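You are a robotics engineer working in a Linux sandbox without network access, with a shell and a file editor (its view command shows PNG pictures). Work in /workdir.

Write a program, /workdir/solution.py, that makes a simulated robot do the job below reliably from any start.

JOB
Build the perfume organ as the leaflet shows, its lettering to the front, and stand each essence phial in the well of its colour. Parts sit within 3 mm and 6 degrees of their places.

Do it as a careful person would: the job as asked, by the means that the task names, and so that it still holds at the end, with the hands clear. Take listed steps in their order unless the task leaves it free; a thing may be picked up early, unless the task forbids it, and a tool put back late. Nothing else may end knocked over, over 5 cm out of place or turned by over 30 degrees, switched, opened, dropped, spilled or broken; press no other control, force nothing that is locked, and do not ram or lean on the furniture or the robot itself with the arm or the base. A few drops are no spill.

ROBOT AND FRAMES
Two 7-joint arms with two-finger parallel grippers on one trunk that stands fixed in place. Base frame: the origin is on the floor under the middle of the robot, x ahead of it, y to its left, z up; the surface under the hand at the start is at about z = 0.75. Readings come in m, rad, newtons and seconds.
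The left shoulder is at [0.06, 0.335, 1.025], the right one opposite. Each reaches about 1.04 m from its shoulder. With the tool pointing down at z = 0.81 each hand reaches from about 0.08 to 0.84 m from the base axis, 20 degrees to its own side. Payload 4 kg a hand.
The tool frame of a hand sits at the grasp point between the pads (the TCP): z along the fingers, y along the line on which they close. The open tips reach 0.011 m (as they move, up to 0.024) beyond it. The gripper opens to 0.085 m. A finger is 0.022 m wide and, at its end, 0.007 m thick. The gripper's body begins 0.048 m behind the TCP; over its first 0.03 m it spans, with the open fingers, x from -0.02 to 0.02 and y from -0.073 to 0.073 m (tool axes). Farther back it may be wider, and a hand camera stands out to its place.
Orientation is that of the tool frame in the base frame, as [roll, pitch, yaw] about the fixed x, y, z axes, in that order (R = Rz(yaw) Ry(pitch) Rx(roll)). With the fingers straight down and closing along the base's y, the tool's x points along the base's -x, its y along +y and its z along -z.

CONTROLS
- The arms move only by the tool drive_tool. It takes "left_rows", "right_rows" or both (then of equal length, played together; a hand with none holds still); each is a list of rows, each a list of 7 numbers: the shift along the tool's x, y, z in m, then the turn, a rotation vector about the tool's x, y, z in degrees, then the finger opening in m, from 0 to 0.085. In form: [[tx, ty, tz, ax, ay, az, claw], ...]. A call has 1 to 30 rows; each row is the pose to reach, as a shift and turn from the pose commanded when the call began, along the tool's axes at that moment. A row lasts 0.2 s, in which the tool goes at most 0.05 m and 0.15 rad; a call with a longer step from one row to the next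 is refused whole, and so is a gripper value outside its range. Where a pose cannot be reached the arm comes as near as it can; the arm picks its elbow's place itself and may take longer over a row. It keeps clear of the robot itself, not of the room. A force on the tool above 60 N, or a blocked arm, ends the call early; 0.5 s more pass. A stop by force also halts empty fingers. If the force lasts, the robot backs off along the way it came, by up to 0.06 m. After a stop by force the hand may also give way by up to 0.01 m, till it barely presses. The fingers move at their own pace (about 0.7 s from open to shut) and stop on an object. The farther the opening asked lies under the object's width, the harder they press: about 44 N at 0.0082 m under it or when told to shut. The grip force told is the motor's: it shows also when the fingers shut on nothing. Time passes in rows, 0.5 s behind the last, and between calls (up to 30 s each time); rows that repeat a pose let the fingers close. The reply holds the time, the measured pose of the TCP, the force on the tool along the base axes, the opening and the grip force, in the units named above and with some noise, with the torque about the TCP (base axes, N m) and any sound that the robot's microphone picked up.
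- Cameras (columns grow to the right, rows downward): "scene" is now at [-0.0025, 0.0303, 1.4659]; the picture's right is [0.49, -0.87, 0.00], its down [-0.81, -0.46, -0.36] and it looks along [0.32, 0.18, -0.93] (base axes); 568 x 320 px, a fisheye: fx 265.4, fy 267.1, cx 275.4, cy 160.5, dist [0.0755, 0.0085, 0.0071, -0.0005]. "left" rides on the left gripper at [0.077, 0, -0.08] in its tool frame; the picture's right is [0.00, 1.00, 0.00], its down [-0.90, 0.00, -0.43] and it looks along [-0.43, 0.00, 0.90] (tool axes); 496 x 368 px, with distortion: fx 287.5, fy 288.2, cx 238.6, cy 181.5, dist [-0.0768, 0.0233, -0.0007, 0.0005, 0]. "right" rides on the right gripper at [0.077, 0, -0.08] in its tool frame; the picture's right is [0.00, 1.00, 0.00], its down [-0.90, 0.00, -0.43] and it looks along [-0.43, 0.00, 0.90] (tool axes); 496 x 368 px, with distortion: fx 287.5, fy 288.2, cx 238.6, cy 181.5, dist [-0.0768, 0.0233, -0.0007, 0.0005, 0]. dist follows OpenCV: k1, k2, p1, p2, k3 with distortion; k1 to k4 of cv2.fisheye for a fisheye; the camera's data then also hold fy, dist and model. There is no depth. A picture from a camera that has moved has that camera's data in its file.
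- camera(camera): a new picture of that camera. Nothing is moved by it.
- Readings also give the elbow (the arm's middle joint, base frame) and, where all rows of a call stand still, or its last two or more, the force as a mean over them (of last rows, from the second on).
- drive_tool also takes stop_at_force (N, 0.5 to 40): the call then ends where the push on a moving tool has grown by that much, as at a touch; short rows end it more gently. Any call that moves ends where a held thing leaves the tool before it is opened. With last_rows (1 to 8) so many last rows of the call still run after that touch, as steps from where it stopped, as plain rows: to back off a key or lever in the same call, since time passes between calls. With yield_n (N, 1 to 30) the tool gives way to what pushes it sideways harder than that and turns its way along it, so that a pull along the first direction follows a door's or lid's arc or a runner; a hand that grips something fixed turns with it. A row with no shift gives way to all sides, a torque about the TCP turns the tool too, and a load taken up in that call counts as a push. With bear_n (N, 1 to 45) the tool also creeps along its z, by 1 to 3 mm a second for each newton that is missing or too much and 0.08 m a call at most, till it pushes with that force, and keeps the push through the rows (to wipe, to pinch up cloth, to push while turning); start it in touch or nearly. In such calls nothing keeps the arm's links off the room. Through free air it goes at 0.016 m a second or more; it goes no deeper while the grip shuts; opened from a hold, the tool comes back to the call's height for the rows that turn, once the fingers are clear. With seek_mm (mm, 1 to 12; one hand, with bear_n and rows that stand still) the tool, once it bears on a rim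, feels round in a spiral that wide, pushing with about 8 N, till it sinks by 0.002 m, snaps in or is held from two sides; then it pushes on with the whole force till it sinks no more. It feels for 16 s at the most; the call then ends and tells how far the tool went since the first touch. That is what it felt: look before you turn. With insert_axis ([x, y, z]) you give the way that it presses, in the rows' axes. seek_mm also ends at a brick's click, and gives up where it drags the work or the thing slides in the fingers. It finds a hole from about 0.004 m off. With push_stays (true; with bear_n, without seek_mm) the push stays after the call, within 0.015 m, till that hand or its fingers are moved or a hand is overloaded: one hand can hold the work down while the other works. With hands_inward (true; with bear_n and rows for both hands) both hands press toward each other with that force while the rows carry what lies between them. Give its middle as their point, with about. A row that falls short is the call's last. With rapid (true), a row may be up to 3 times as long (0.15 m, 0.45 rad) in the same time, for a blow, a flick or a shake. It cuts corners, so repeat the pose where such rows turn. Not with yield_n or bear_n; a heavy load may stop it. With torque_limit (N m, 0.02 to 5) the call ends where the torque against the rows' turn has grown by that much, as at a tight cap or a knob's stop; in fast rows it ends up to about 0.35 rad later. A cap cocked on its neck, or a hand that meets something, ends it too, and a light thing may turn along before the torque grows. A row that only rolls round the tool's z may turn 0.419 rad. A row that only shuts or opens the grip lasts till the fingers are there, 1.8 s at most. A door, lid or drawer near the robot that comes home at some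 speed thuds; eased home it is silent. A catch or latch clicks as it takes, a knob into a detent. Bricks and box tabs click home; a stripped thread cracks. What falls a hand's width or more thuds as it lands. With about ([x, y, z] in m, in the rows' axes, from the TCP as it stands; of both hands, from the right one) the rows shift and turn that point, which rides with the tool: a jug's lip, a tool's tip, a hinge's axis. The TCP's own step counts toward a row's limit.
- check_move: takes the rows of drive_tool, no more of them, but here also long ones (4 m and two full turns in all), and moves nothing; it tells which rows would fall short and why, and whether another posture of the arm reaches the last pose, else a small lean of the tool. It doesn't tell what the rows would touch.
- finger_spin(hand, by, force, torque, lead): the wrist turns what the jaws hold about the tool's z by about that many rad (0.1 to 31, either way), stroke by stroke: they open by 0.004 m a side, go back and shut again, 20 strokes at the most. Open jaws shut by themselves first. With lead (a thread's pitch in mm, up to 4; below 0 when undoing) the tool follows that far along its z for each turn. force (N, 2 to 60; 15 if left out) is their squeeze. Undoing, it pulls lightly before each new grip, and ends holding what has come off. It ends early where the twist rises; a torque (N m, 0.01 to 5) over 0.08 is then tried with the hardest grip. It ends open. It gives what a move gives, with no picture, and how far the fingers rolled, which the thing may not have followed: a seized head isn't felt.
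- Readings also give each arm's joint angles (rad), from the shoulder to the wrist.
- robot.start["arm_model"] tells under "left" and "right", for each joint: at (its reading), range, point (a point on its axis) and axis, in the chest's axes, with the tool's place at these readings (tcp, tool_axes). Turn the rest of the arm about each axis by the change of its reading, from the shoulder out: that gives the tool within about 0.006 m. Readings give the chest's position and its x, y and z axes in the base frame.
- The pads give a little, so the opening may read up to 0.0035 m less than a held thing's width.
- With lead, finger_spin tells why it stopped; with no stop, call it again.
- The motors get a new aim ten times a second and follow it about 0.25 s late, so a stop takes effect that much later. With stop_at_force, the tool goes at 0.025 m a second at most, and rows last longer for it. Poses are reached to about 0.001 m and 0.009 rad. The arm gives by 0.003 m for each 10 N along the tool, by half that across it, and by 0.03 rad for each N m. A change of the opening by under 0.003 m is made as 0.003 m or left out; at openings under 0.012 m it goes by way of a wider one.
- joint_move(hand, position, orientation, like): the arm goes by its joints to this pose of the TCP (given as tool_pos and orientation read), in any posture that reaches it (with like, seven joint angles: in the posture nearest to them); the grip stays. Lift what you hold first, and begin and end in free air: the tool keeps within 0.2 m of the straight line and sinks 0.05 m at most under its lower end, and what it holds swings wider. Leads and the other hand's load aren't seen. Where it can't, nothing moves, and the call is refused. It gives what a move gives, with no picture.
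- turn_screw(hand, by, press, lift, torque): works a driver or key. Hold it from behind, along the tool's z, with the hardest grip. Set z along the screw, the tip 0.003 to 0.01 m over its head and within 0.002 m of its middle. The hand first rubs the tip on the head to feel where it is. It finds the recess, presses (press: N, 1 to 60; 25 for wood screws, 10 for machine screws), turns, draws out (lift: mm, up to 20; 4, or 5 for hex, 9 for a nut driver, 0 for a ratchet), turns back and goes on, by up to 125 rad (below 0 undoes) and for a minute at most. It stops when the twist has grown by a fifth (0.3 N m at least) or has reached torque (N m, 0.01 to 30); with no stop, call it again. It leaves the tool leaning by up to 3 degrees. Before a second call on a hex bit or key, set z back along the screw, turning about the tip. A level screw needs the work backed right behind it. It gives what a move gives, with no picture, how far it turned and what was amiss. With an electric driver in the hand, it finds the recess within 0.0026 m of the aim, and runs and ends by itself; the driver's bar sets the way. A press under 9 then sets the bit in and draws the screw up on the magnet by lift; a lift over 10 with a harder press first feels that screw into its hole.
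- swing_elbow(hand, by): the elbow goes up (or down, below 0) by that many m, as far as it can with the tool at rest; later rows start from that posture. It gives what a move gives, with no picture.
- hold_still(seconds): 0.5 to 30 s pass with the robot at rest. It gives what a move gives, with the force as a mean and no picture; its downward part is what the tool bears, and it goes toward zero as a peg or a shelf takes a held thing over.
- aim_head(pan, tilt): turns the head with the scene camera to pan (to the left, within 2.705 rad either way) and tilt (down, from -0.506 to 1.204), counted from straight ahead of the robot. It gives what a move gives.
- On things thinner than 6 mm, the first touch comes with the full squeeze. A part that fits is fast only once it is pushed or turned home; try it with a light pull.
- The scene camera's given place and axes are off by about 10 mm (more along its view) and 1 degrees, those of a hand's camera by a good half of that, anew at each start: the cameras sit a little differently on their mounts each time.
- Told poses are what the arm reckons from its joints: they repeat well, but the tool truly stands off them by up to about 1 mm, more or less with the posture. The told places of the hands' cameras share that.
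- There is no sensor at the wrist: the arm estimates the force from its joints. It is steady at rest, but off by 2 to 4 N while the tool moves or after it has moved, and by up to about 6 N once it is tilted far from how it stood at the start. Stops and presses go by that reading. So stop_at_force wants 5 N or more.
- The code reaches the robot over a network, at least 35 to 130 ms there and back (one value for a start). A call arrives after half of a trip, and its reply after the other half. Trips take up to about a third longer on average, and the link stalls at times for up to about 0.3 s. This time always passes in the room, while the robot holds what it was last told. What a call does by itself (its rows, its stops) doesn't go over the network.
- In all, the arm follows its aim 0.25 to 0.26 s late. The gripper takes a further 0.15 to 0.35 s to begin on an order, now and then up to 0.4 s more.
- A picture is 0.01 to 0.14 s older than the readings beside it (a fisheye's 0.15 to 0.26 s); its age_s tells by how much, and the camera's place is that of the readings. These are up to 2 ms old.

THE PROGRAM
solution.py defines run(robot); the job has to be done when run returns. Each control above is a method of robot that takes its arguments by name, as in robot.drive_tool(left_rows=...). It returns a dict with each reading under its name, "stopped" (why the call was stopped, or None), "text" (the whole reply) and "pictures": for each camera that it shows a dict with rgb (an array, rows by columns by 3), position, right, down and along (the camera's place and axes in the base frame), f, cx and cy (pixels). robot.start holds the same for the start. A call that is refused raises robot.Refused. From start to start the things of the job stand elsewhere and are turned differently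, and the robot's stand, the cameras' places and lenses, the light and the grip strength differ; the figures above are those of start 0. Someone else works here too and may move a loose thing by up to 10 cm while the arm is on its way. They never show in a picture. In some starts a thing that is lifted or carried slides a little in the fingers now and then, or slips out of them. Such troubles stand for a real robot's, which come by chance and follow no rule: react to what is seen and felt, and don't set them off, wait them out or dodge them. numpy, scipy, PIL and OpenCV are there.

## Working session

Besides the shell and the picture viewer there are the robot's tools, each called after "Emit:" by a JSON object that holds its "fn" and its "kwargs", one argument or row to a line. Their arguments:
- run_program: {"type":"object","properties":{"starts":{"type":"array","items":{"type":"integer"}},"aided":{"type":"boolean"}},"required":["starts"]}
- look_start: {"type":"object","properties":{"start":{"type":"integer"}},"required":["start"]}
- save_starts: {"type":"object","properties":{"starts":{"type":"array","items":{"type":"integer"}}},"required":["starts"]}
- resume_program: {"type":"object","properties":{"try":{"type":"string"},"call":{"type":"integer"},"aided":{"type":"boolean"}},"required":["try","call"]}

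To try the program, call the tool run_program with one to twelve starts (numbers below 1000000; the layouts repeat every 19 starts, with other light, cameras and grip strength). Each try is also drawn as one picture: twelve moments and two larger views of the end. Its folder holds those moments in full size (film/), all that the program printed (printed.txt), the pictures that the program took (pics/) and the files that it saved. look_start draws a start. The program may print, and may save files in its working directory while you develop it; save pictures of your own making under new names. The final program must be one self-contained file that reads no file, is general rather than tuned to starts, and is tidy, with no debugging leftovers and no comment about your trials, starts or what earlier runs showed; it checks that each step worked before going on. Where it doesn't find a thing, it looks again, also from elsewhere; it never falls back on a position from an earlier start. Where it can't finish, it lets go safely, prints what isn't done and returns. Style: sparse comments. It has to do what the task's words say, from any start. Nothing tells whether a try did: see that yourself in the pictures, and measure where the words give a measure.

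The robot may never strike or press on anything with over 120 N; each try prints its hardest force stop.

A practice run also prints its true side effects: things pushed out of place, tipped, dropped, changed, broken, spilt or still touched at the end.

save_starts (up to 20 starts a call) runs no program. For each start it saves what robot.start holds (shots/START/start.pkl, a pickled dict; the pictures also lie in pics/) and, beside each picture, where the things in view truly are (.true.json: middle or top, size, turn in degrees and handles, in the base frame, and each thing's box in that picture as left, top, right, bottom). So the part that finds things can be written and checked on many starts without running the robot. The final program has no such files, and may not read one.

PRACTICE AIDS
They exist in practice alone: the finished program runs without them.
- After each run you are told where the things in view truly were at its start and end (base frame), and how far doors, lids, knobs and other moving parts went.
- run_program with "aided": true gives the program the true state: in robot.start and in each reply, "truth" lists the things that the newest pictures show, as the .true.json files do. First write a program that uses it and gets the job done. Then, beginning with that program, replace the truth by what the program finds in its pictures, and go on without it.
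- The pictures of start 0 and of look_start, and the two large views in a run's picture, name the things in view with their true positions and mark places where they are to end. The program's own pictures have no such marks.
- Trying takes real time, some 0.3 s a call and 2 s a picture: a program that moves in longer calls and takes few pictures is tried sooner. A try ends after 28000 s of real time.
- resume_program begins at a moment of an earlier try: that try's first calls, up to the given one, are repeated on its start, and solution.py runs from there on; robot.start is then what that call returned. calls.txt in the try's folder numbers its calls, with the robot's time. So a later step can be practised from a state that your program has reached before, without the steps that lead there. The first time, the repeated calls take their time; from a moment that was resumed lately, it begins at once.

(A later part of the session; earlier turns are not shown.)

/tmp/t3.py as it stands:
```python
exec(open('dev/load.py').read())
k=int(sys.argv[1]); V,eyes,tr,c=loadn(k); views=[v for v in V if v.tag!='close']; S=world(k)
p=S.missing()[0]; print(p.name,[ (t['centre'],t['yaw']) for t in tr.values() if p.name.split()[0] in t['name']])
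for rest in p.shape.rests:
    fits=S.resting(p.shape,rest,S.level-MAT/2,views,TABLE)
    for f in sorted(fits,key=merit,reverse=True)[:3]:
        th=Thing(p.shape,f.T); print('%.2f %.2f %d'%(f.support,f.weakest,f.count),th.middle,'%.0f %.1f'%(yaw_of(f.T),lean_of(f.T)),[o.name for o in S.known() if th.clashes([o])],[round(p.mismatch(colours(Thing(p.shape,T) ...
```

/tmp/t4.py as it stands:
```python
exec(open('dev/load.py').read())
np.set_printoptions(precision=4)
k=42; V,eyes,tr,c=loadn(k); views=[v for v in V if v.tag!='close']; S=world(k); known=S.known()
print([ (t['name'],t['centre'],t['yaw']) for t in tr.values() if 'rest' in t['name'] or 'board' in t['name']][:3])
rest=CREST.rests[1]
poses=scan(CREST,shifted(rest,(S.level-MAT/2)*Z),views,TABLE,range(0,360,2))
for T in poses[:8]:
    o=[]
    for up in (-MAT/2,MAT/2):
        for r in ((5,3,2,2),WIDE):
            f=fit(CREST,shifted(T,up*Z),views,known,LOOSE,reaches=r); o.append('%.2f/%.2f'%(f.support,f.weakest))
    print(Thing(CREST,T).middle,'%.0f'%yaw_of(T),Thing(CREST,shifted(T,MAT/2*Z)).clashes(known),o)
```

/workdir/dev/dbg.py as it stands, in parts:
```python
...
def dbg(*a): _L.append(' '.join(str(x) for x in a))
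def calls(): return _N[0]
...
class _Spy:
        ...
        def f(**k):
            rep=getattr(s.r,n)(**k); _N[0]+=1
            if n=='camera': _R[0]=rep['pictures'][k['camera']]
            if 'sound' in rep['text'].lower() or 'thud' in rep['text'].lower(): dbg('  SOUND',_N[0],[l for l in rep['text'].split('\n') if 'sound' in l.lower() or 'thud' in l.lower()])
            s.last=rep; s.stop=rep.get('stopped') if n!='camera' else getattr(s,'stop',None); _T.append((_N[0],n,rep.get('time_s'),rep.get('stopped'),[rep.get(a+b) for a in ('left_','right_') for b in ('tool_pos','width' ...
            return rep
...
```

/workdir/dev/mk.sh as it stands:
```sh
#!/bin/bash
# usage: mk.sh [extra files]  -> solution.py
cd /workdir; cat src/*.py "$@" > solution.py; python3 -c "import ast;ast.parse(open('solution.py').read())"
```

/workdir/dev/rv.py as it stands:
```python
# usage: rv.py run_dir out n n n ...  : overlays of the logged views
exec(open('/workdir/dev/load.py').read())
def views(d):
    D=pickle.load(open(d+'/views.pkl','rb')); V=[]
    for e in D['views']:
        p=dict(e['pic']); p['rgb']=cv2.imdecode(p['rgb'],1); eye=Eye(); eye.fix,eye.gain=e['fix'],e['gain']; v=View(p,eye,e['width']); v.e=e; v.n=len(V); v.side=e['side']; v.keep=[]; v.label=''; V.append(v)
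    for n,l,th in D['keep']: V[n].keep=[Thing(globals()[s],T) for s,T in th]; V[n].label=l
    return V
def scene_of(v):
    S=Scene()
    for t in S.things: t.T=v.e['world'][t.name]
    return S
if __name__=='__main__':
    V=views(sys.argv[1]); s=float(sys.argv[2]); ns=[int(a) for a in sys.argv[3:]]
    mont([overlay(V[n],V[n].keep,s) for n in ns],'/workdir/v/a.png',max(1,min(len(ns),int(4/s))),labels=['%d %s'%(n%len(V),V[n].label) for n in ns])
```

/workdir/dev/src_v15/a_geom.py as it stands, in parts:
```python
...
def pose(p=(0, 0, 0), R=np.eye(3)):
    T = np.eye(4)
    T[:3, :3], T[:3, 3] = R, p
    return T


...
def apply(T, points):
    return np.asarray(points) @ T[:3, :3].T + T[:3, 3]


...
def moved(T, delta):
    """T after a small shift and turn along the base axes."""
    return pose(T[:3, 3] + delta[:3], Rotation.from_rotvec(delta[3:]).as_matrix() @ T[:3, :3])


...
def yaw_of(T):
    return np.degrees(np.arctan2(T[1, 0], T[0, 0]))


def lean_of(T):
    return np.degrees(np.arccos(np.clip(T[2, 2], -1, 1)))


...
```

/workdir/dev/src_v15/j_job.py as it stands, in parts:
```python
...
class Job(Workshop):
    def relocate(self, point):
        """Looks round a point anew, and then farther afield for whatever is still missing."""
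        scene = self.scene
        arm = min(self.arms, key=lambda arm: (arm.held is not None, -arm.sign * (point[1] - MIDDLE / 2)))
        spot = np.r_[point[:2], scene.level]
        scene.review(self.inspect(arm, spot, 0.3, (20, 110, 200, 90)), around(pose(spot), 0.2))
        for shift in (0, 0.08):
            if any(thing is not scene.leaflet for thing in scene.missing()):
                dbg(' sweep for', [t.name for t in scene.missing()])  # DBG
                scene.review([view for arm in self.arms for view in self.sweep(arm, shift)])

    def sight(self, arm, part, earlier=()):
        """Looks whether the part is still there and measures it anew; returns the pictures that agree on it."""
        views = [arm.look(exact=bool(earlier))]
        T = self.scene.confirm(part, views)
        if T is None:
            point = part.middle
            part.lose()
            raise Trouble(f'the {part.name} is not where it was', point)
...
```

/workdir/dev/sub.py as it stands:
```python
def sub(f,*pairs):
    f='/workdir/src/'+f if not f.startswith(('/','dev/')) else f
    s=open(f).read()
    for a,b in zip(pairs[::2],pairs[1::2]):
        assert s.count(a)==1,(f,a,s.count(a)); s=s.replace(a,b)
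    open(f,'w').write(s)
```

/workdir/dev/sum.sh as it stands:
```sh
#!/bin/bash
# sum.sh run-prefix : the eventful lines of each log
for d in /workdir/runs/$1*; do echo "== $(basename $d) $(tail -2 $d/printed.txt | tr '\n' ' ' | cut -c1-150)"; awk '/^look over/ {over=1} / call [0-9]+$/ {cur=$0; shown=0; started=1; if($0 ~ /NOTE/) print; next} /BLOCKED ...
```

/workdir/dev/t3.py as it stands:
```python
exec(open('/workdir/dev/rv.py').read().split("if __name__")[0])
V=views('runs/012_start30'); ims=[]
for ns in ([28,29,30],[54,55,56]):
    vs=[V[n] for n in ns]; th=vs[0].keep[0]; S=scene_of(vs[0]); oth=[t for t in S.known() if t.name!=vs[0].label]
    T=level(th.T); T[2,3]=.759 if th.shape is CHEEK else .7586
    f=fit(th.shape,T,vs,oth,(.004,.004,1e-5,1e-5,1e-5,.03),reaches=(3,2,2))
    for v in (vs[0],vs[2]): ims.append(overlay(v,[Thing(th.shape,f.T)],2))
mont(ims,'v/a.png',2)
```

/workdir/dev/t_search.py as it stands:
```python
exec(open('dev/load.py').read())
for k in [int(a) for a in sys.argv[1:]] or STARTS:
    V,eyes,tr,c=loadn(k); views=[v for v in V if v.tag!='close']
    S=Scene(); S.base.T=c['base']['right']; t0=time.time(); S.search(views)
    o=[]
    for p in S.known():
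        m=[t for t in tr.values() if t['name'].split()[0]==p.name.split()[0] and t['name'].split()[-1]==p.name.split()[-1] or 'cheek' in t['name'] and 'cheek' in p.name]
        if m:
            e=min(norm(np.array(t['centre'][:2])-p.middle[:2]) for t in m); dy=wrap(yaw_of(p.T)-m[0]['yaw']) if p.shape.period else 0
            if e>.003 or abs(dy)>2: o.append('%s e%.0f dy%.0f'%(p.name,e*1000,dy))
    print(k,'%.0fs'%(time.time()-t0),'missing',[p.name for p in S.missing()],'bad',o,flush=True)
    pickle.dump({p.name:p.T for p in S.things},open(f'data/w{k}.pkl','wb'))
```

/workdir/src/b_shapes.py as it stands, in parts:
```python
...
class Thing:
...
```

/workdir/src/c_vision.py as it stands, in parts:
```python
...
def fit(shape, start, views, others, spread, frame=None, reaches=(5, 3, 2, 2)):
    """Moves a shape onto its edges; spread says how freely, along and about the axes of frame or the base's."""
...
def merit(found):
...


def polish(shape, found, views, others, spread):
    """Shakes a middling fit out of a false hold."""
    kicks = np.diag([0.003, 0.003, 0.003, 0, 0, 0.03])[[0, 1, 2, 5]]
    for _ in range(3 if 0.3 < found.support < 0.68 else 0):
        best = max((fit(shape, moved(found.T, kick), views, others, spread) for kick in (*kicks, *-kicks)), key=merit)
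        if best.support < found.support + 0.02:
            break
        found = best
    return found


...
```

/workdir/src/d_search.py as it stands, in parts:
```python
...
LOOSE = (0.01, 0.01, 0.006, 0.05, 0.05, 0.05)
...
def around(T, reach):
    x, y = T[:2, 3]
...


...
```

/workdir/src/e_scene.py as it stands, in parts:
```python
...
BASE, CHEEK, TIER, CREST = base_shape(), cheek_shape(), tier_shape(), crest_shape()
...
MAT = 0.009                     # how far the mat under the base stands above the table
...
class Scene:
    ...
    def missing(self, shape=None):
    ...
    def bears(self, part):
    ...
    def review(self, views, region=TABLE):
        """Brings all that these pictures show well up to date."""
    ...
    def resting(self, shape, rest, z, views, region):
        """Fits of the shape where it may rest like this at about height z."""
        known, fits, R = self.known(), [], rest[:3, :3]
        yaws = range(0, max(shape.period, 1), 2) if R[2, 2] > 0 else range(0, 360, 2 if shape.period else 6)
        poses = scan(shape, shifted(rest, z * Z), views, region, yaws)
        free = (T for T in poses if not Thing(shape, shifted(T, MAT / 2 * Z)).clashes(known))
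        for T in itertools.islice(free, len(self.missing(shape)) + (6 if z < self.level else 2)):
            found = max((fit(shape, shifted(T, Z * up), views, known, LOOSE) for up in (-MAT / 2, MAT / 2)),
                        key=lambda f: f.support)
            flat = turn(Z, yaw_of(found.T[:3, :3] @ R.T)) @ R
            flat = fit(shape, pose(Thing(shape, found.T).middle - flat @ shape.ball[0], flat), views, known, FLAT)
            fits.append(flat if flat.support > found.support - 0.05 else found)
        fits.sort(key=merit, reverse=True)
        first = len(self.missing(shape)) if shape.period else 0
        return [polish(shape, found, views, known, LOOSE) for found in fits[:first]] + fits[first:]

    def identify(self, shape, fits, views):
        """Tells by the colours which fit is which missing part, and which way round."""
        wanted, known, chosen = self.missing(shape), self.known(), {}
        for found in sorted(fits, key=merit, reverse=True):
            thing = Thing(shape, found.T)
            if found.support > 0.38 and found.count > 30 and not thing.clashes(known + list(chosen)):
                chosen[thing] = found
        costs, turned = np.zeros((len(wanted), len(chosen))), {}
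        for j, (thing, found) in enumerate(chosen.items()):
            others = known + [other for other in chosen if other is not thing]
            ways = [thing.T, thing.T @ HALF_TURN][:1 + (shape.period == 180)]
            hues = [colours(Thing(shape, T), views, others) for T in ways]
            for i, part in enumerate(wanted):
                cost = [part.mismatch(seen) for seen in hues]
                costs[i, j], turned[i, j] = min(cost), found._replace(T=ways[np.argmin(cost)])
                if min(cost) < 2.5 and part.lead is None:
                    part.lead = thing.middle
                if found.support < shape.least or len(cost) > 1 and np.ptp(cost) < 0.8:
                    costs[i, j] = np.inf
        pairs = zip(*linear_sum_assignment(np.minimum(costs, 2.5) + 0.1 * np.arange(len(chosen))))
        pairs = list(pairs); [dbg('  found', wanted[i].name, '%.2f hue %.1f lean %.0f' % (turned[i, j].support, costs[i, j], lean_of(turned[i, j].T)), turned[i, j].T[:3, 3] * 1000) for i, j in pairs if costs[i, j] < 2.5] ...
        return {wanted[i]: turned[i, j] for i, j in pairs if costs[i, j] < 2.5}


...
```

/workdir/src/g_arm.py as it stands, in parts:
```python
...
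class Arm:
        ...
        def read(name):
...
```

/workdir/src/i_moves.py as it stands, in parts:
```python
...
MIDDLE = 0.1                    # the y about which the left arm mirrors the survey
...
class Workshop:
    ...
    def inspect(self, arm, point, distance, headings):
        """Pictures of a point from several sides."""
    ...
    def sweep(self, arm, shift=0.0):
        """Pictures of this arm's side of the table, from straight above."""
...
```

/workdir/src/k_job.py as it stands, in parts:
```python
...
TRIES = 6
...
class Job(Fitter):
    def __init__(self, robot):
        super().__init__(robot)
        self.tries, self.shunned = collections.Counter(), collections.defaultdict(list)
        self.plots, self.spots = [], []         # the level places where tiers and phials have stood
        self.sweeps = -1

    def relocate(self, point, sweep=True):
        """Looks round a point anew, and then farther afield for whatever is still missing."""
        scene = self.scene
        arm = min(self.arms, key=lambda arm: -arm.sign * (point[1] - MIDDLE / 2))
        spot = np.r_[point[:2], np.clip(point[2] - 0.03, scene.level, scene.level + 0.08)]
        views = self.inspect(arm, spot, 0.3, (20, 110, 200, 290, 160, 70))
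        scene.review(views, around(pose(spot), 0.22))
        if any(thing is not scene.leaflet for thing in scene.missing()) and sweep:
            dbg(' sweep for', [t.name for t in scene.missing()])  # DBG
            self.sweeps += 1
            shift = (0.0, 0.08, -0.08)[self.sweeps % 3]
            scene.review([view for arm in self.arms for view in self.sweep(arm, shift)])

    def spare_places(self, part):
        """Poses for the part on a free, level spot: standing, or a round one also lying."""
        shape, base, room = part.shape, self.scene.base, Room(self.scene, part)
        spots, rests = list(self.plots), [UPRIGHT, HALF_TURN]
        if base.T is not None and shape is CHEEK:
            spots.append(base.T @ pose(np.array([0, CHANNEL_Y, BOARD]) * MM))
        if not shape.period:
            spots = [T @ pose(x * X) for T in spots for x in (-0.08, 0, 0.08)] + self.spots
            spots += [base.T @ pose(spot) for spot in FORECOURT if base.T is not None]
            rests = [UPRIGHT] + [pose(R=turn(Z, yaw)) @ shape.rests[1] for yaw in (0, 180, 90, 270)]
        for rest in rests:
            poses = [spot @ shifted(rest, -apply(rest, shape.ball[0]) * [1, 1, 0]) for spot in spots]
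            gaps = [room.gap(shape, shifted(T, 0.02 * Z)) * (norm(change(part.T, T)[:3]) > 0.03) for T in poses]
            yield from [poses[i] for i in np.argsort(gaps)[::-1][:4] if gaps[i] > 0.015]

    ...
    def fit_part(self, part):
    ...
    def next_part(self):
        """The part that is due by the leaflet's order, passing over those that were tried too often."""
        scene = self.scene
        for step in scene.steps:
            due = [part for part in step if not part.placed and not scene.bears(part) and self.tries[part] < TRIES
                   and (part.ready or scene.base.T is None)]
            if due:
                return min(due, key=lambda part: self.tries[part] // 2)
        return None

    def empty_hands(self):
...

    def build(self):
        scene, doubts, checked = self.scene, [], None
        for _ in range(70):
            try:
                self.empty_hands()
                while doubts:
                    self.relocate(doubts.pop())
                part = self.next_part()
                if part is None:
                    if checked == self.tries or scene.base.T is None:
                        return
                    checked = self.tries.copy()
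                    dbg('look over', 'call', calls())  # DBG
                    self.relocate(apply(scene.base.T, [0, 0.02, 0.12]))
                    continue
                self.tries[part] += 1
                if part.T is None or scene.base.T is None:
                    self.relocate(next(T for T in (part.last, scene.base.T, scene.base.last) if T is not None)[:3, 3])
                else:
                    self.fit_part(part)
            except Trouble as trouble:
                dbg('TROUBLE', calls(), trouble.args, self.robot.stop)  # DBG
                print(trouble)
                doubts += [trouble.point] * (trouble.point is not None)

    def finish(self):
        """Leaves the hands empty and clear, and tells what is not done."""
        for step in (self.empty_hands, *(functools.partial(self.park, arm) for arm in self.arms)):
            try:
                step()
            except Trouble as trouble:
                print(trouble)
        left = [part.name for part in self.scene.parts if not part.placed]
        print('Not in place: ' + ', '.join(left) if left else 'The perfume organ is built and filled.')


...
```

```bash
cd /workdir; python3 - <<'EOF'
exec(open('/workdir/dev/sub.py').read())
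sub('e_scene.py',"""        for found in sorted(fits, key=merit, reverse=True):
            thing = Thing(shape, found.T)
            if found.support > 0.38""","""        for found in sorted(fits, key=lambda found: (found.support > shape.least, merit(found)), reverse=True):
            thing = Thing(shape, found.T)
            if found.support > 0.38""",
"[other for other in chosen if other is not thing]","[other for other in chosen if other is not thing and chosen[other].support > shape.least]")
s=open('src/k_job.py').read()
a=s.index("    def relocate("); b=s.index("    def spare_places(")
s=s[:a]+'''    def relocate(self, point):
        """Looks round a point anew."""
        scene = self.scene
        arm = min(self.arms, key=lambda arm: -arm.sign * (point[1] - MIDDLE / 2))
        spot = np.r_[point[:2], np.clip(point[2] - 0.03, scene.level, scene.level + 0.08)]
        scene.review(self.inspect(arm, spot, 0.3, (20, 70, 110, 160, 200, 290)), around(pose(spot), 0.22))

    def hunt(self, thing):
        """Looks closely where a missing thing was glimpsed and, failing that, over the whole table."""
        dbg(' sweep for', thing.name, thing.lead)  # DBG
        self.hunts[thing] += 1
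        if thing.lead is not None:
            self.relocate(thing.lead)
        if thing.T is None:
            shift = (0.08, 0.0, -0.08)[self.hunts[thing] % 3]
            self.scene.review([view for arm in self.arms for view in self.sweep(arm, shift)])

'''+s[b:]
a=s.index("    def build("); b=s.index("    def finish(")
s=s[:a]+'''    def build(self):
        scene, doubts, checked = self.scene, [], None
        for _ in range(70):
            try:
                self.empty_hands()
                while doubts:
                    self.relocate(doubts.pop())
                part = self.next_part()
                lost = [thing for thing in scene.missing() if self.hunts[thing] < (TRIES if thing in (part, scene.base) else 2)]
                if lost:
                    self.hunt(lost[0])
                elif part is not None:
                    self.tries[part] += 1
                    if part.T is not None:
                        self.fit_part(part)
                elif checked != self.tries and scene.base.T is not None:
                    checked = self.tries.copy()
                    dbg('look over', 'call', calls())  # DBG
                    self.relocate(apply(scene.base.T, [0, 0.02, 0.12]))
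                else:
                    return
            except Trouble as trouble:
                dbg('TROUBLE', calls(), trouble.args, self.robot.stop)  # DBG
                print(trouble)
                doubts += [trouble.point] * (trouble.point is not None)

'''+s[b:]
open('src/k_job.py','w').write(s)
sub('k_job.py',"        self.sweeps = -1\n","",
"self.tries, self.shunned = collections.Counter(), collections.defaultdict(list)","self.tries, self.hunts = collections.Counter(), collections.Counter()\n        self.shunned = collections.defaultdict(list)",
"""            due = [part for part in step if not part.placed and not scene.bears(part) and self.tries[part] < TRIES
                   and (part.ready or scene.base.T is None)]
""","""            due = [part for part in step if part.ready and not part.placed and not scene.bears(part) and self.tries[part] < TRIES]
""")
EOF
dev/mk.sh dev/dbg.py;  (python3 dev/t_search.py 40 19 & python3 dev/t_search.py 42; wait)
```

```text
40 64s missing ['cream tier'] bad []
42 115s missing ['crest'] bad []
19 53s missing [] bad []
```

```bash
cd /workdir; cat >> /tmp/t4.py <<'EOF'
T0=poses[0]
print('grid')
for dyaw in (0,-1.5,-3):
  for dx in (0,.003,.006):
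    o=[]
    for up in (-MAT/2,0):
        T=moved(T0,np.r_[dx,0,up,0,0,np.radians(dyaw)]); f=fit(CREST,T,views,known,LOOSE); o.append('%.2f/%.2f %s %.1f %.1f'%(f.support,f.weakest,Thing(CREST,f.T).middle,yaw_of(f.T),lean_of(f.T)))
    print(dyaw,dx,o)
EOF
python3 /tmp/t4.py | sed -n '/grid/,$p'
```

```text
grid
0 0 ['0.43/0.44 [0.5596 0.1773 0.7625] 92.6 92.0', '0.44/0.47 [0.5598 0.1775 0.7624] 92.8 94.3']
0 0.003 ['0.39/0.39 [0.5625 0.1778 0.7589] 92.2 94.7', '0.65/0.70 [0.566  0.1778 0.7569] 89.9 95.9']
0 0.006 ['0.73/0.71 [0.5672 0.1777 0.7551] 89.2 95.1', '0.74/0.70 [0.5673 0.1778 0.7552] 89.2 94.9']
-1.5 0 ['0.43/0.43 [0.5609 0.1775 0.7604] 90.3 76.2', '0.37/0.38 [0.5602 0.1761 0.7627] 91.0 89.0']
-1.5 0.003 ['0.73/0.71 [0.567  0.1777 0.7553] 89.2 95.5', '0.73/0.72 [0.5671 0.1777 0.7552] 89.1 95.4']
-1.5 0.006 ['0.73/0.71 [0.5672 0.1777 0.7552] 89.2 95.2', '0.74/0.71 [0.5672 0.1778 0.7552] 89.2 95.1']
-3 0 ['0.42/0.39 [0.5604 0.1774 0.7602] 89.6 78.5', '0.47/0.38 [0.5608 0.1771 0.7618] 89.6 73.5']
-3 0.003 ['0.72/0.71 [0.567  0.1777 0.7552] 89.1 95.8', '0.73/0.71 [0.567  0.1777 0.7553] 89.1 95.4']
-3 0.006 ['0.73/0.72 [0.5671 0.1777 0.7552] 89.2 95.3', '0.73/0.71 [0.5671 0.1778 0.7552] 89.1 95.2']
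```

```bash
cd /workdir; python3 - <<'EOF'
exec(open('/workdir/dev/sub.py').read())
sub('c_vision.py','''    kicks = np.diag([0.003, 0.003, 0.003, 0, 0, 0.03])[[0, 1, 2, 5]]
''','''    kicks = np.eye(6)[[0, 0, 1, 1, 2, 5]] * np.c_[[0.0035, 0.007, 0.0035, 0.007, 0.004, 0.035]]
''')
EOF
dev/mk.sh dev/dbg.py;  python3 dev/t_search.py 42
```

```text
42 109s missing ['crest'] bad []
```

```bash
cd /workdir; python3 /tmp/t3.py 42
```

```text
crest []
0.47 0.23 3661 [0.54 0.17 0.77] 92 4.8 [] [np.float64(1.6), np.float64(3.3)]
0.42 0.15 3650 [0.54 0.19 0.77] 92 0.0 [] [np.float64(1.1), np.float64(2.8)]
0.14 0.13 304 [ 0.59 -0.47  0.77] 112 0.0 [] [6.0, 6.0]
0.45 0.26 3072 [0.57 0.18 0.77] -90 106.4 [] [np.float64(0.1), np.float64(1.9)]
0.43 0.06 2913 [0.57 0.2  0.77] -91 110.0 [] [np.float64(0.1), np.float64(1.8)]
0.42 0.42 2650 [0.56 0.18 0.76] 92 94.6 [] [np.float64(0.1), np.float64(1.9)]
```

```bash
cd /workdir; python3 - <<'EOF'
exec(open('/workdir/dev/sub.py').read())
sub('e_scene.py',"""        first = len(self.missing(shape)) if shape.period else 0
        return [polish(shape, found, views, known, LOOSE) for found in fits[:first]] + fits[first:]
""","""        if shape.period and sum(found.support > 0.68 for found in fits) < len(self.missing(shape)):
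            fits[:4] = [polish(shape, found, views, known, LOOSE) for found in fits[:4]]
        return fits
""")
sub('c_vision.py','0.3 < found.support < 0.68','0.36 < found.support < 0.68')
EOF
dev/mk.sh dev/dbg.py;  python3 dev/t_search.py 42 & python3 dev/t_search.py 22; wait
```

```text
22 52s missing [] bad []
42 87s missing [] bad []
```

Emit:
{"fn": "run_program", "kwargs": {
  "starts": [23,21,24,25]
}}

```text
start 23: the program ran to its end; ended at 835 s after 374 calls; force stops 0; side effects: or crest is still touched; picture: runs/016_start23/film.png
truly, at the start (base frame, m): organ base middle [0.371, 0.049, 0.77], turned -88.0 degrees; stepped cheek middle [0.47, -0.265, 0.845], turned -178.0 degrees; stepped cheek middle [0.522, -0.263, 0.845], turned -178.0 degrees; green tier middle [0.351, 0.339, 0.767], turned -88.0 degrees; brown essence phial middle [0.357, -0.323, 0.788], turned -67.0 degrees; black essence phial middle [0.297, -0.266, 0.788], turned -132.0 degrees; teal essence phial middle [0.411, -0.203, 0.788], turned -41.0 degrees; grey essence phial middle [0.351, -0.146, 0.788], turned -106.0 degrees; pink tier middle [0.427, 0.342, 0.767], turned -88.0 degrees; red essence phial middle [0.293, -0.149, 0.788], turned -158.0 degrees; purple essence phial middle [0.415, -0.321, 0.788], turned -15.0 degrees; pink essence phial middle [0.353, -0.205, 0.788], turned -93.0 degrees; blue essence phial middle [0.299, -0.325, 0.788], turned -119.0 degrees; cream tier middle [0.275, 0.336, 0.767], turned -88.0 degrees; yellow essence phial middle [0.427, -0.25, 0.788], turned 33.0 degrees; green essence phial middle [0.355, -0.264, 0.788], turned -80.0 degrees
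truly, at the end (base frame, m): organ base middle [0.371, 0.049, 0.77], turned -88.0 degrees; stepped cheek middle [0.387, 0.162, 0.859], turned -88.0 degrees; stepped cheek middle [0.395, -0.061, 0.859], turned -88.0 degrees; green tier middle [0.37, 0.316, 0.767], turned -87.0 degrees; brown essence phial middle [0.357, -0.323, 0.788], turned -67.0 degrees; black essence phial middle [0.297, -0.266, 0.788], turned -132.0 degrees; teal essence phial middle [0.411, -0.203, 0.788], turned -41.0 degrees; grey essence phial middle [0.351, -0.146, 0.788], turned -106.0 degrees; pink tier middle [0.427, 0.342, 0.767], turned -88.0 degrees; red essence phial middle [0.293, -0.149, 0.788], turned -158.0 degrees; purple essence phial middle [0.415, -0.321, 0.788], turned -15.0 degrees; pink essence phial middle [0.353, -0.205, 0.788], turned -93.0 degrees; blue essence phial middle [0.299, -0.325, 0.788], turned -119.0 degrees; cream tier middle [0.43, 0.052, 0.865], turned -88.0 degrees; yellow essence phial middle [0.427, -0.25, 0.788], turned 33.0 degrees; green essence phial middle [0.355, -0.264, 0.788], turned -80.0 degrees
the green tier is not where it was
no grip for the green tier
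no grip for the green tier
no grip for the green tier
no grip for the green tier
no grip for the green tier
no grip for the pink tier
no grip for the pink tier
no grip for the pink tier
no grip for the pink tier
no grip for the pink tier
no grip for the pink tier
the fingers meet something at the crest
the fingers meet something at the crest
no way for the crest
no place to set the crest down
no place to set the crest down
no place to set the crest down
no place to set the crest down
no place to set the crest down
no place to set the crest down
no place to set the crest down
no place to set the crest down
no place to set the crest down
no place to set the crest down
no place to set the crest down
no place to set the crest down
no place to set the crest down
no place to set the crest down
no place to set the crest down
no place to set the crest down
no place to set the crest down
no place to set the crest down
no place to set the crest down
no place to set the crest down
no place to set the crest down
no place to set the crest down
no place to set the crest down
no place to set the crest down
no place to set the crest down
no place to set the crest down
no place to set the crest down
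no place to set the crest down
no place to set the crest down
no place to set the crest down
no place to set the crest down
no place to set the crest down
no place to set the crest down
no place to set the crest down
no place to set the crest down
no place to set the crest down
no place to set the crest down
no place to set the crest down
no place to set the crest down
no place to set the crest down
no place to set the crest down
no place to set the crest down
no place to set the crest down
no place to set the crest down
no place to set the crest down
no place to set the crest down
no place to set the crest down
no place to set the crest down
no place to set the crest down
no place to set the crest down
no place to set the crest down
no place to set the crest down
no place to set the crest down
Not in place: green tier, pink tier, crest, yellow phial, green phial, white phial, orange phial, red phial, purple phial, pink phial, blue phial, brown phial, black phial, teal phial, grey phial, strip pot
calls 373 sim 834.9 pics 145 real 543

start 21: the program ran to its end; ended at 936 s after 522 calls; force stops 0; side effects: none; picture: runs/016_start21/film.png
truly, at the start (base frame, m): organ base middle [0.388, 0.052, 0.77], turned -89.0 degrees; stepped cheek middle [0.482, -0.264, 0.845], turned -179.0 degrees; stepped cheek middle [0.534, -0.263, 0.845], turned -179.0 degrees; green tier middle [0.373, 0.342, 0.767], turned -89.0 degrees; brown essence phial middle [0.371, -0.33, 0.788], turned 118.0 degrees; black essence phial middle [0.309, -0.262, 0.788], turned -133.0 degrees; teal essence phial middle [0.424, -0.201, 0.788], turned -42.0 degrees; grey essence phial middle [0.374, -0.141, 0.788], turned -133.0 degrees; pink tier middle [0.449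, 0.344, 0.767], turned -89.0 degrees; red essence phial middle [0.307, -0.144, 0.788], turned -159.0 degrees; purple essence phial middle [0.427, -0.319, 0.788], turned -16.0 degrees; pink essence phial middle [0.366, -0.202, 0.788], turned -94.0 degrees; blue essence phial middle [0.311, -0.321, 0.788], turned -120.0 degrees; cream tier middle [0.237, 0.344, 0.765], turned 84.0 degrees; yellow essence phial middle [0.425, -0.26, 0.788], turned -29.0 degrees; green essence phial middle [0.367, -0.261, 0.788], turned -81.0 degrees
truly, at the end (base frame, m): organ base middle [0.388, 0.052, 0.77], turned -89.0 degrees; stepped cheek middle [0.406, 0.165, 0.859], turned -89.0 degrees; stepped cheek middle [0.411, -0.059, 0.859], turned -89.0 degrees; green tier middle [0.352, 0.052, 0.801], turned -89.0 degrees; brown essence phial middle [0.35, 0.126, 0.826], turned -91.0 degrees; black essence phial middle [0.351, 0.077, 0.826], turned 18.0 degrees; teal essence phial middle [0.352, 0.026, 0.826], turned 86.0 degrees; grey essence phial middle [0.353, -0.023, 0.826], turned 83.0 degrees; pink tier middle [0.399, 0.053, 0.833], turned -89.0 degrees; red essence phial middle [0.398, 0.128, 0.858], turned 52.0 degrees; purple essence phial middle [0.399, 0.078, 0.858], turned 136.0 degrees; pink essence phial middle [0.4, 0.028, 0.858], turned 50.0 degrees; blue essence phial middle [0.401, -0.022, 0.858], turned 32.0 degrees; cream tier middle [0.448, 0.054, 0.865], turned -89.0 degrees; yellow essence phial middle [0.445, 0.128, 0.89], turned 120.0 degrees; green essence phial middle [0.447, 0.079, 0.89], turned 70.0 degrees
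The perfume organ is built and filled.
calls 521 sim 935.9 pics 160 real 560

start 24: the program ran to its end; ended at 964 s after 537 calls; force stops 0; side effects: none; picture: runs/016_start24/film.png
truly, at the start (base frame, m): organ base middle [0.488, 0.1, 0.77], turned -90.0 degrees; stepped cheek middle [0.576, -0.218, 0.845], turned 180.0 degrees; stepped cheek middle [0.628, -0.218, 0.845], turned 180.0 degrees; green tier middle [0.479, 0.39, 0.767], turned -90.0 degrees; brown essence phial middle [0.461, -0.272, 0.788], turned -69.0 degrees; black essence phial middle [0.393, -0.203, 0.788], turned -111.0 degrees; teal essence phial middle [0.519, -0.154, 0.788], turned -43.0 degrees; grey essence phial middle [0.461, -0.095, 0.788], turned -108.0 degrees; pink tier middle [0.555, 0.39, 0.767], turned -90.0 degrees; red essence phial middle [0.403, -0.095, 0.788], turned -160.0 degrees; purple essence phial middle [0.519, -0.272, 0.788], turned -17.0 degrees; pink essence phial middle [0.461, -0.154, 0.788], turned -95.0 degrees; blue essence phial middle [0.403, -0.272, 0.788], turned -121.0 degrees; cream tier middle [0.403, 0.39, 0.767], turned -90.0 degrees; yellow essence phial middle [0.519, -0.213, 0.788], turned -30.0 degrees; green essence phial middle [0.461, -0.213, 0.788], turned -82.0 degrees
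truly, at the end (base frame, m): organ base middle [0.488, 0.1, 0.77], turned -90.0 degrees; stepped cheek middle [0.508, -0.012, 0.859], turned -90.0 degrees; stepped cheek middle [0.508, 0.212, 0.859], turned -90.0 degrees; green tier middle [0.451, 0.099, 0.801], turned -90.0 degrees; brown essence phial middle [0.452, 0.174, 0.826], turned -99.0 degrees; black essence phial middle [0.45, 0.125, 0.826], turned 33.0 degrees; teal essence phial middle [0.45, 0.074, 0.826], turned 107.0 degrees; grey essence phial middle [0.451, 0.025, 0.826], turned 107.0 degrees; pink tier middle [0.499, 0.1, 0.833], turned -90.0 degrees; red essence phial middle [0.499, 0.174, 0.858], turned 74.0 degrees; purple essence phial middle [0.5, 0.125, 0.858], turned -50.0 degrees; pink essence phial middle [0.499, 0.074, 0.858], turned -65.0 degrees; blue essence phial middle [0.499, 0.025, 0.858], turned 30.0 degrees; cream tier middle [0.547, 0.1, 0.865], turned -90.0 degrees; yellow essence phial middle [0.547, 0.174, 0.89], turned 0.0 degrees; green essence phial middle [0.548, 0.125, 0.89], turned 72.0 degrees
the pink tier is not where it was
no way for the yellow phial
no way for the green phial
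The perfume organ is built and filled.
calls 535 sim 963.5 pics 166 real 568

start 25: the program ran to its end; ended at 1186 s after 678 calls; force stops 0; side effects: none; picture: runs/016_start25/film.png
truly, at the start (base frame, m): organ base middle [0.467, 0.02, 0.77], turned -176.0 degrees; stepped cheek middle [0.576, -0.318, 0.845], turned -180.0 degrees; stepped cheek middle [0.628, -0.318, 0.845], turned -180.0 degrees; green tier middle [0.48, 0.325, 0.767], turned -95.0 degrees; brown essence phial middle [0.461, -0.372, 0.788], turned -69.0 degrees; black essence phial middle [0.392, -0.297, 0.788], turned -2.0 degrees; teal essence phial middle [0.519, -0.254, 0.788], turned -43.0 degrees; grey essence phial middle [0.461, -0.195, 0.788], turned -108.0 degrees; pink tier middle [0.555, 0.29, 0.767], turned -90.0 degrees; red essence phial middle [0.403, -0.195, 0.788], turned -160.0 degrees; purple essence phial middle [0.519, -0.372, 0.788], turned -17.0 degrees; pink essence phial middle [0.461, -0.254, 0.788], turned -95.0 degrees; blue essence phial middle [0.406, -0.39, 0.788], turned 65.0 degrees; cream tier middle [0.403, 0.29, 0.767], turned -90.0 degrees; yellow essence phial middle [0.519, -0.313, 0.788], turned -30.0 degrees; green essence phial middle [0.461, -0.313, 0.788], turned -82.0 degrees
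truly, at the end (base frame, m): organ base middle [0.467, 0.02, 0.77], turned -176.0 degrees; stepped cheek middle [0.357, -0.009, 0.859], turned -176.0 degrees; stepped cheek middle [0.581, 0.007, 0.859], turned -176.0 degrees; green tier middle [0.465, 0.055, 0.801], turned -176.0 degrees; brown essence phial middle [0.54, 0.061, 0.826], turned -5.0 degrees; black essence phial middle [0.49, 0.057, 0.826], turned 62.0 degrees; teal essence phial middle [0.44, 0.054, 0.826], turned 21.0 degrees; grey essence phial middle [0.391, 0.05, 0.826], turned -77.0 degrees; pink tier middle [0.468, 0.007, 0.833], turned -176.0 degrees; red essence phial middle [0.542, 0.013, 0.858], turned -124.0 degrees; purple essence phial middle [0.492, 0.009, 0.858], turned 47.0 degrees; pink essence phial middle [0.444, 0.006, 0.858], turned -62.0 degrees; blue essence phial middle [0.393, 0.002, 0.858], turned 129.0 degrees; cream tier middle [0.472, -0.04, 0.865], turned -176.0 degrees; yellow essence phial middle [0.546, -0.034, 0.89], turned 34.0 degrees; green essence phial middle [0.496, -0.038, 0.89], turned -18.0 degrees
the crest does not go in
no grip for the green tier
the crest does not go in
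no grip for the green tier
Not in place: green tier, pink tier, cream tier
calls 678 sim 1186.3 pics 223 real 748
```

```bash
cd /workdir; dev/sum.sh 016 120 26
```

```text
== 016_start21 The perfume organ is built and filled. calls 521 sim 935.9 pics 160 real 560 
right cheek right 2.0 call 82
 SLID 37 0.74 0.76 92 [ 1.9  0.   4.   0.1 -2.5 -0.5]
pink tier left 1.2 call 122
 SLID 50 1.00 1.00 141 [ -2.2   0.1   0.    0.5 116.7  -0.5]
cream tier right 3.2 call 141
 NOTE swing right cream tier
 SLID 55 0.98 0.97 130 [ -4.4   0.1   0.6   0.6 281.7  -0.4]
 SLID 56 0.98 0.94 158 [ -2.2  -0.1  -2.9  -0.1 160.2   0.4]
strip pot right 3.5 call 449
 BLOCKED [-0.   0.4  7.3  1.2  6.3 -2.1] [ 0.4 -0.8  1.1] stopped in row 7 (
 SEEK [ 2.1 -0.3 -0.3  6.1 -2.8 -0.9] [ 0.6 -1.3  1.1] stopped in row 3 (right hand): it sank and bears again, or i
== 016_start23 Not in place: green tier, pink tier, crest, yellow phial, green phial, white phial, orange phial, red phial, purple phial, pink phial, blue phial, bro
left cheek right 2.3 call 67
 BLOCKED [ 0.  -0.   8.8 -3.8 -5.8  5.7] [ 2.  -2.4  2.7] stopped in row 8 (
 SEEK [  0.2   0.3   4.4 -40.8   0.    1. ] [ 0.9 -2.7  1.4] stopped in row 3 (right hand): it sank and bears again, or 
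 BLOCKED [-0.2  1.   7.9  3.2 -0.6  3.2] [ 1.3 -3.2  0.5] stopped in row 10 
 SEEK [-0.5  1.5  0.4 22.2  2.4 -7.1] [ 0.8 -2.3  2.2] stopped in row 3 (right hand): it sank and bears again, or i
green tier left 1.3 call 114
TROUBLE 122 ('the green tier is not where it was',) None
  found green tier 0.99 hue 0.1 lean 0 [370.  315.1 759.4]
TROUBLE 134 ('no grip for the green tier',) None
TROUBLE 147 ('no grip for the green tier',) None
TROUBLE 162 ('no grip for the green tier',) None
TROUBLE 176 ('no grip for the green tier',) None
TROUBLE 189 ('no grip for the green tier',) None
TROUBLE 203 ('no grip for the pink tier',) None
TROUBLE 216 ('no grip for the pink tier',) None
TROUBLE 230 ('no grip for the pink tier',) None
TROUBLE 243 ('no grip for the pink tier',) None
TROUBLE 257 ('no grip for the pink tier',) None
TROUBLE 270 ('no grip for the pink tier',) None
crest left 3.3 right 1.0 call 305
TROUBLE 313 ('the fingers meet something at the crest',) None
crest left 3.2 right 1.3 call 325
TROUBLE 334 ('the fingers meet something at the crest',) None
crest left 3.6 right 1.4 call 346
 NOTE swing right crest
TROUBLE 371 ('no way for the crest',) None
== 016_start24 The perfume organ is built and filled. calls 535 sim 963.5 pics 166 real 568 
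left cheek right 4.1 call 67
 BLOCKED [0.3 1.1 5.3 3.7 0.7 0.5] [ 0.9 -1.9  1.8] stopped in row 12 
 SEEK [ 0.7  1.6  1.3 -5.3  9.6 17.4] [-1.   2.8  3.5] None
pink tier left 3.9 call 129
TROUBLE 135 ('the pink tier is not where it was',) None
  found pink tier 0.97 hue 0.2 lean 0 [495.  375.5 759.1]
yellow phial left 3.7 call 205
 NOTE swing left yellow phial
TROUBLE 216 ('no way for the yellow phial',) None
green phial left 3.2 call 243
 NOTE swing left green phial
TROUBLE 254 ('no way for the green phial',) None
orange phial right 2.5 call 304
 NOTE swing right orange phial
== 016_start25 Not in place: green tier, pink tier, cream tier calls 678 sim 1186.3 pics 223 real 748 
green tier left 1.7 call 105
 BLOCKED [  0.3  -0.5   9.7   2.5 -10.   -3.5] [-0.3 -0.8  0. ] stopped in row 10 
crest left 2.1 call 170
 BLOCKED [ 0.5  0.3 11.3  8.  -8.1  4.3] [ 1.1  0.  -1.2] stopped in row 10 
 BLOCKED [ 0.6  0.  11.3 -5.8 -5.4  3.7] [0.  0.5 1.5] stopped in row 8 (
 SEEK [ 0.3 -1.1 11.3 -2.8 -3.4 -4.3] [-0.2 -2.   5.7] None
 BLOCKED [ 0.7  0.1 11.3  3.7 -4.3  2.7] [ 0.9 -0.7  1.1] stopped in row 9 (
 SEEK [-0.2 -1.2 11.4  4.6  2.7 18.7] [-0.6 -2.4  3.4] None
 BLOCKED [ 0.2  0.6 11.4  3.2 -1.1  1.8] [-0.1  0.4  0.2] stopped in row 9 (
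 SEEK [ 1.  -0.6 11.4  6.2 -0.1 -4.2] [1.3 0.1 3.6] None
TROUBLE 211 ('the crest does not go in',) None
TROUBLE 232 ('no grip for the green tier',) None
crest left 2.1 call 246
 BLOCKED [ 0.7  0.4 10.6  2.9 -5.9 -4.8] [ 1.1 -0.5 -0.9] stopped in row 10 
 BLOCKED [ 0.6  0.2 10.5  2.2 -1.9  1.1] [-0.1 -0.6 -0.2] stopped in row 11 
 SEEK [ 0.6 -1.8 10.2 10.9  3.1  7.7] [ 0.2 -1.9  2.8] None
 BLOCKED [-0.8  0.4 10.1 -3.3  0.8  4.3] [ 0.3 -0.1 -1.8] stopped in row 11 
 SEEK [ 0.2 -1.4 10.3 -1.5  4.7 17.7] [-0.7 -0.4  2.6] None
 BLOCKED [-0.6  0.3 10.5  1.2  2.9 -3.6] [-1.2 -1.1 -1.7] stopped in row 11 
 SEEK [ 0.1 -1.2  9.8  3.3 -3.1  3.8] [-0.1 -0.5  2.4] None
TROUBLE 288 ('the crest does not go in',) None
TROUBLE 309 ('no grip for the green tier',) None
strip pot right 2.8 call 575
 BLOCKED [-0.2 -0.4  6.9 -3.  -1.9 -0.2] [ 1.5 -2.3  1.2] stopped in row 10 
 SEEK [ 2.5  0.1 -1.  -5.   2.1 -0.2] [ 1.2 -0.9  0.6] stopped in row 3 (right hand): it sank and bears again, or i
```

View /workdir/runs/016_start23/film.png

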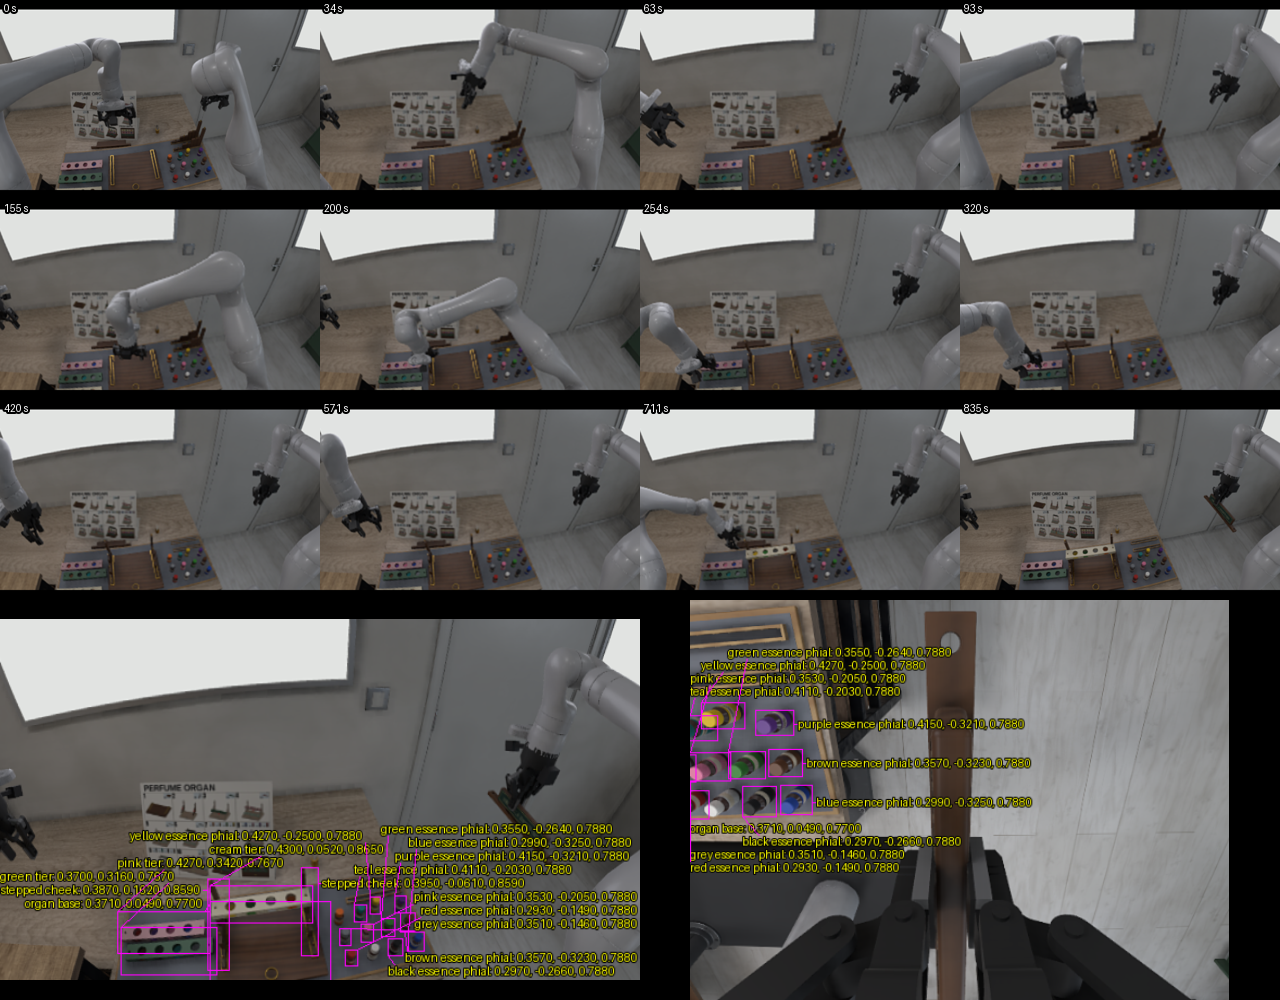

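```bash
cd /workdir; grep -v "refit\|    nb" runs/016_start25/log.txt | awk '/^cal/ || /^crest left 2.1 call 170/,/TROUBLE 232/' | cut -c1-130 | grep -v "confirm.*phial\|BLOCKED\|SEEK" | head -50; grep "^cal" runs/016_start25/log.txt;  grep -v "refit\|    nb" runs/016_start25/log.txt | grep -E "^ seat|call [0-9]+$" | head -16 | cut -c1-100
```

```text
cal left 11 [ -0.7  -0.8  -9.    2.7  -8.2 -17.1] [466.2  20.  758.1] -175.92611107349336
cal right 12 [ 0.7 -0.1 -5.6  5.5  1.3  4.6] [467.3  20.6 759.5] -176.17342015792048
left cheek right 2.8 call 67
  confirm left cheek [28] 0.90 0.82 172 hue 0.2 [ 0.7  0.5  0.4  0.4 -1.4 -7. ]
  confirm left cheek [29] 0.88 0.68 158 hue 0.1 [-0.2  0.6  0.4 -0.3  0.6  2.5]
  confirm left cheek [30] 0.88 0.84 138 hue 0.3 [-0.3 -0.3 -0.5 -0.   1.6  1.7]
 grip 9.9 [ 0.8 -1.2  1.8]
 hand 31 0.77 0.73 92 [-0.1  0.3 -0.2  0.5  1.  -0.1]
 seat 1.00 13 [ 0.6  0.   0.   0.  -0.   0.2]
 hand 32 0.87 0.84 92 [-0.  -0.1 -0.1  0.2  0.5 -0.5]
 seat 1.00 12 [-0.4 -0.   0.   0.  -0.   0.1]
 in [ 0.2 -0.4  0.5 -4.7 -2.  -0.2] [ 0.9 -1.8  4.7] None
  confirm left cheek [33] 0.91 0.90 177 hue 0.2 [-0.2  0.3 -0.6  0.8 -0.1 -0.3]
right cheek right 1.5 call 86
  confirm right cheek [34] 0.94 0.94 174 hue 0.1 [ 0.7  0.1  0.5  0.5 -1.2 -6.5]
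  confirm right cheek [35] 0.87 0.68 159 hue 0.2 [-0.4  0.1 -0.  -0.1  0.3 -2. ]
  confirm right cheek [36] 0.92 0.92 138 hue 0.4 [ 0.1 -0.3 -0.4  0.8 -1.  -0.5]
 grip 9.9 [1.9 0.  0.9]
 hand 37 0.78 0.59 92 [-0.1 -0.  -0.4  0.2  1.6 -0.4]
 seat 1.00 10 [ 0.5 -0.4  0.1 -0.  -0.   0.3]
 hand 38 0.75 0.70 92 [ 0.1  0.1 -0.2  0.6  2.1 -0.8]
 seat 1.00 16 [-0.4 -0.   0.   0.   0.   0.4]
 in [-0.2 -0.4  0.3 -5.4 -0.7  2.7] [ 0.5 -0.1  0.1] stopped in row 16 
  confirm right cheek [39] 0.96 0.96 173 hue 0.2 [-0.2  0.2 -0.1  1.1 -0.2  4.3]
green tier left 1.7 call 105
  confirm green tier [40] 0.99 0.98 221 hue 0.3 [-0.  -0.5  0.1  1.  -0.1 -0.6]
  confirm green tier [41] 0.99 0.98 188 hue 0.3 [0.  0.1 0.5 1.1 0.  0.2]
  confirm green tier [42] 0.97 0.95 144 hue 0.3 [ 0.1  0.  -0.2  0.3 -0.   0.2]
 grip 43.9 [ 0.5 -1.  -0.4]
 hand 43 0.98 0.96 124 [ 0.   0.  -0.  -0.   0.5  0.4]
 seat 0.93 63 [-1.6  0.3 -0.2 -0.   0.  -5.6]
 hand 44 0.99 0.98 124 [ 0.  -0.  -0.   0.   0.4  0.1]
 seat 0.97 60 [-0.2 -0.5  0.   0.   0.  -0.5]
 hand 45 0.99 0.97 124 [ 0.  -0.   0.  -0.  -0.8  0. ]
 seat 0.97 64 [-0.1  0.3 -0.   0.   0.  -0.2]
 hand 46 0.99 0.98 124 [ 0.  -0.  -0.  -0.   0.2 -0. ]
 seat 1.00 55 [ 0.2 -0.5  0.2  0.1  0.  -0.2]
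 in [-0.6  0.1 -0.4  2.4  3.6 -1.1] [-1.3 -1.1  4.3] None
  confirm green tier [47] 1.00 0.99 221 hue 0.2 [ 0.   0.3 -0.6 -0.1  0.3  0.7]
pink tier left 3.6 call 132
  confirm pink tier [48] 1.00 1.00 221 hue 0.2 [-0.1 -0.5 -0.1  1.1 -0.1 -4.1]
  confirm pink tier [49] 1.00 1.00 192 hue 0.2 [ 0.1 -0.   0.4  1.3  0.   0.2]
  confirm pink tier [50] 1.00 1.00 155 hue 0.2 [ 0.  -0.2 -0.   0.1  0.   0.3]
 grip 43.9 [-1.1  0.2  0.3]
 hand 51 1.00 1.00 133 [-0.   0.1  0.   0.1 -0.1  1.1]
 seat 0.99 68 [ 0.  -0.1  0.1  0.   0.   2.2]
 hand 52 1.00 1.00 133 [ 0.  -0.  -0.   0.1 -0.1  0.4]
 seat 0.97 63 [-0.2 -0.   0.   0.   0.  -1.2]
 in [-0.4  0.1 -0.6  0.4  0.5 -1. ] [-0.2  0.2  4.6] None
  confirm pink tier [53] 0.99 0.98 221 hue 0.1 [-0.   0.2 -1.  -0.  -0.4 -0. ]
cal left 11 [ -0.7  -0.8  -9.    2.7  -8.2 -17.1] [466.2  20.  758.1] -175.92611107349336
cal right 12 [ 0.7 -0.1 -5.6  5.5  1.3  4.6] [467.3  20.6 759.5] -176.17342015792048
left cheek right 2.8 call 67
 seat 1.00 13 [ 0.6  0.   0.   0.  -0.   0.2]
 seat 1.00 12 [-0.4 -0.   0.   0.  -0.   0.1]
right cheek right 1.5 call 86
 seat 1.00 10 [ 0.5 -0.4  0.1 -0.  -0.   0.3]
 seat 1.00 16 [-0.4 -0.   0.   0.   0.   0.4]
green tier left 1.7 call 105
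 seat 0.93 63 [-1.6  0.3 -0.2 -0.   0.  -5.6]
 seat 0.97 60 [-0.2 -0.5  0.   0.   0.  -0.5]
 seat 0.97 64 [-0.1  0.3 -0.   0.   0.  -0.2]
 seat 1.00 55 [ 0.2 -0.5  0.2  0.1  0.  -0.2]
pink tier left 3.6 call 132
 seat 0.99 68 [ 0.  -0.1  0.1  0.   0.   2.2]
 seat 0.97 63 [-0.2 -0.   0.   0.   0.  -1.2]
cream tier left 1.5 call 151
 seat 1.00 44 [ 0.3 -0.3 -0.  -0.   0.  -0.3]
```

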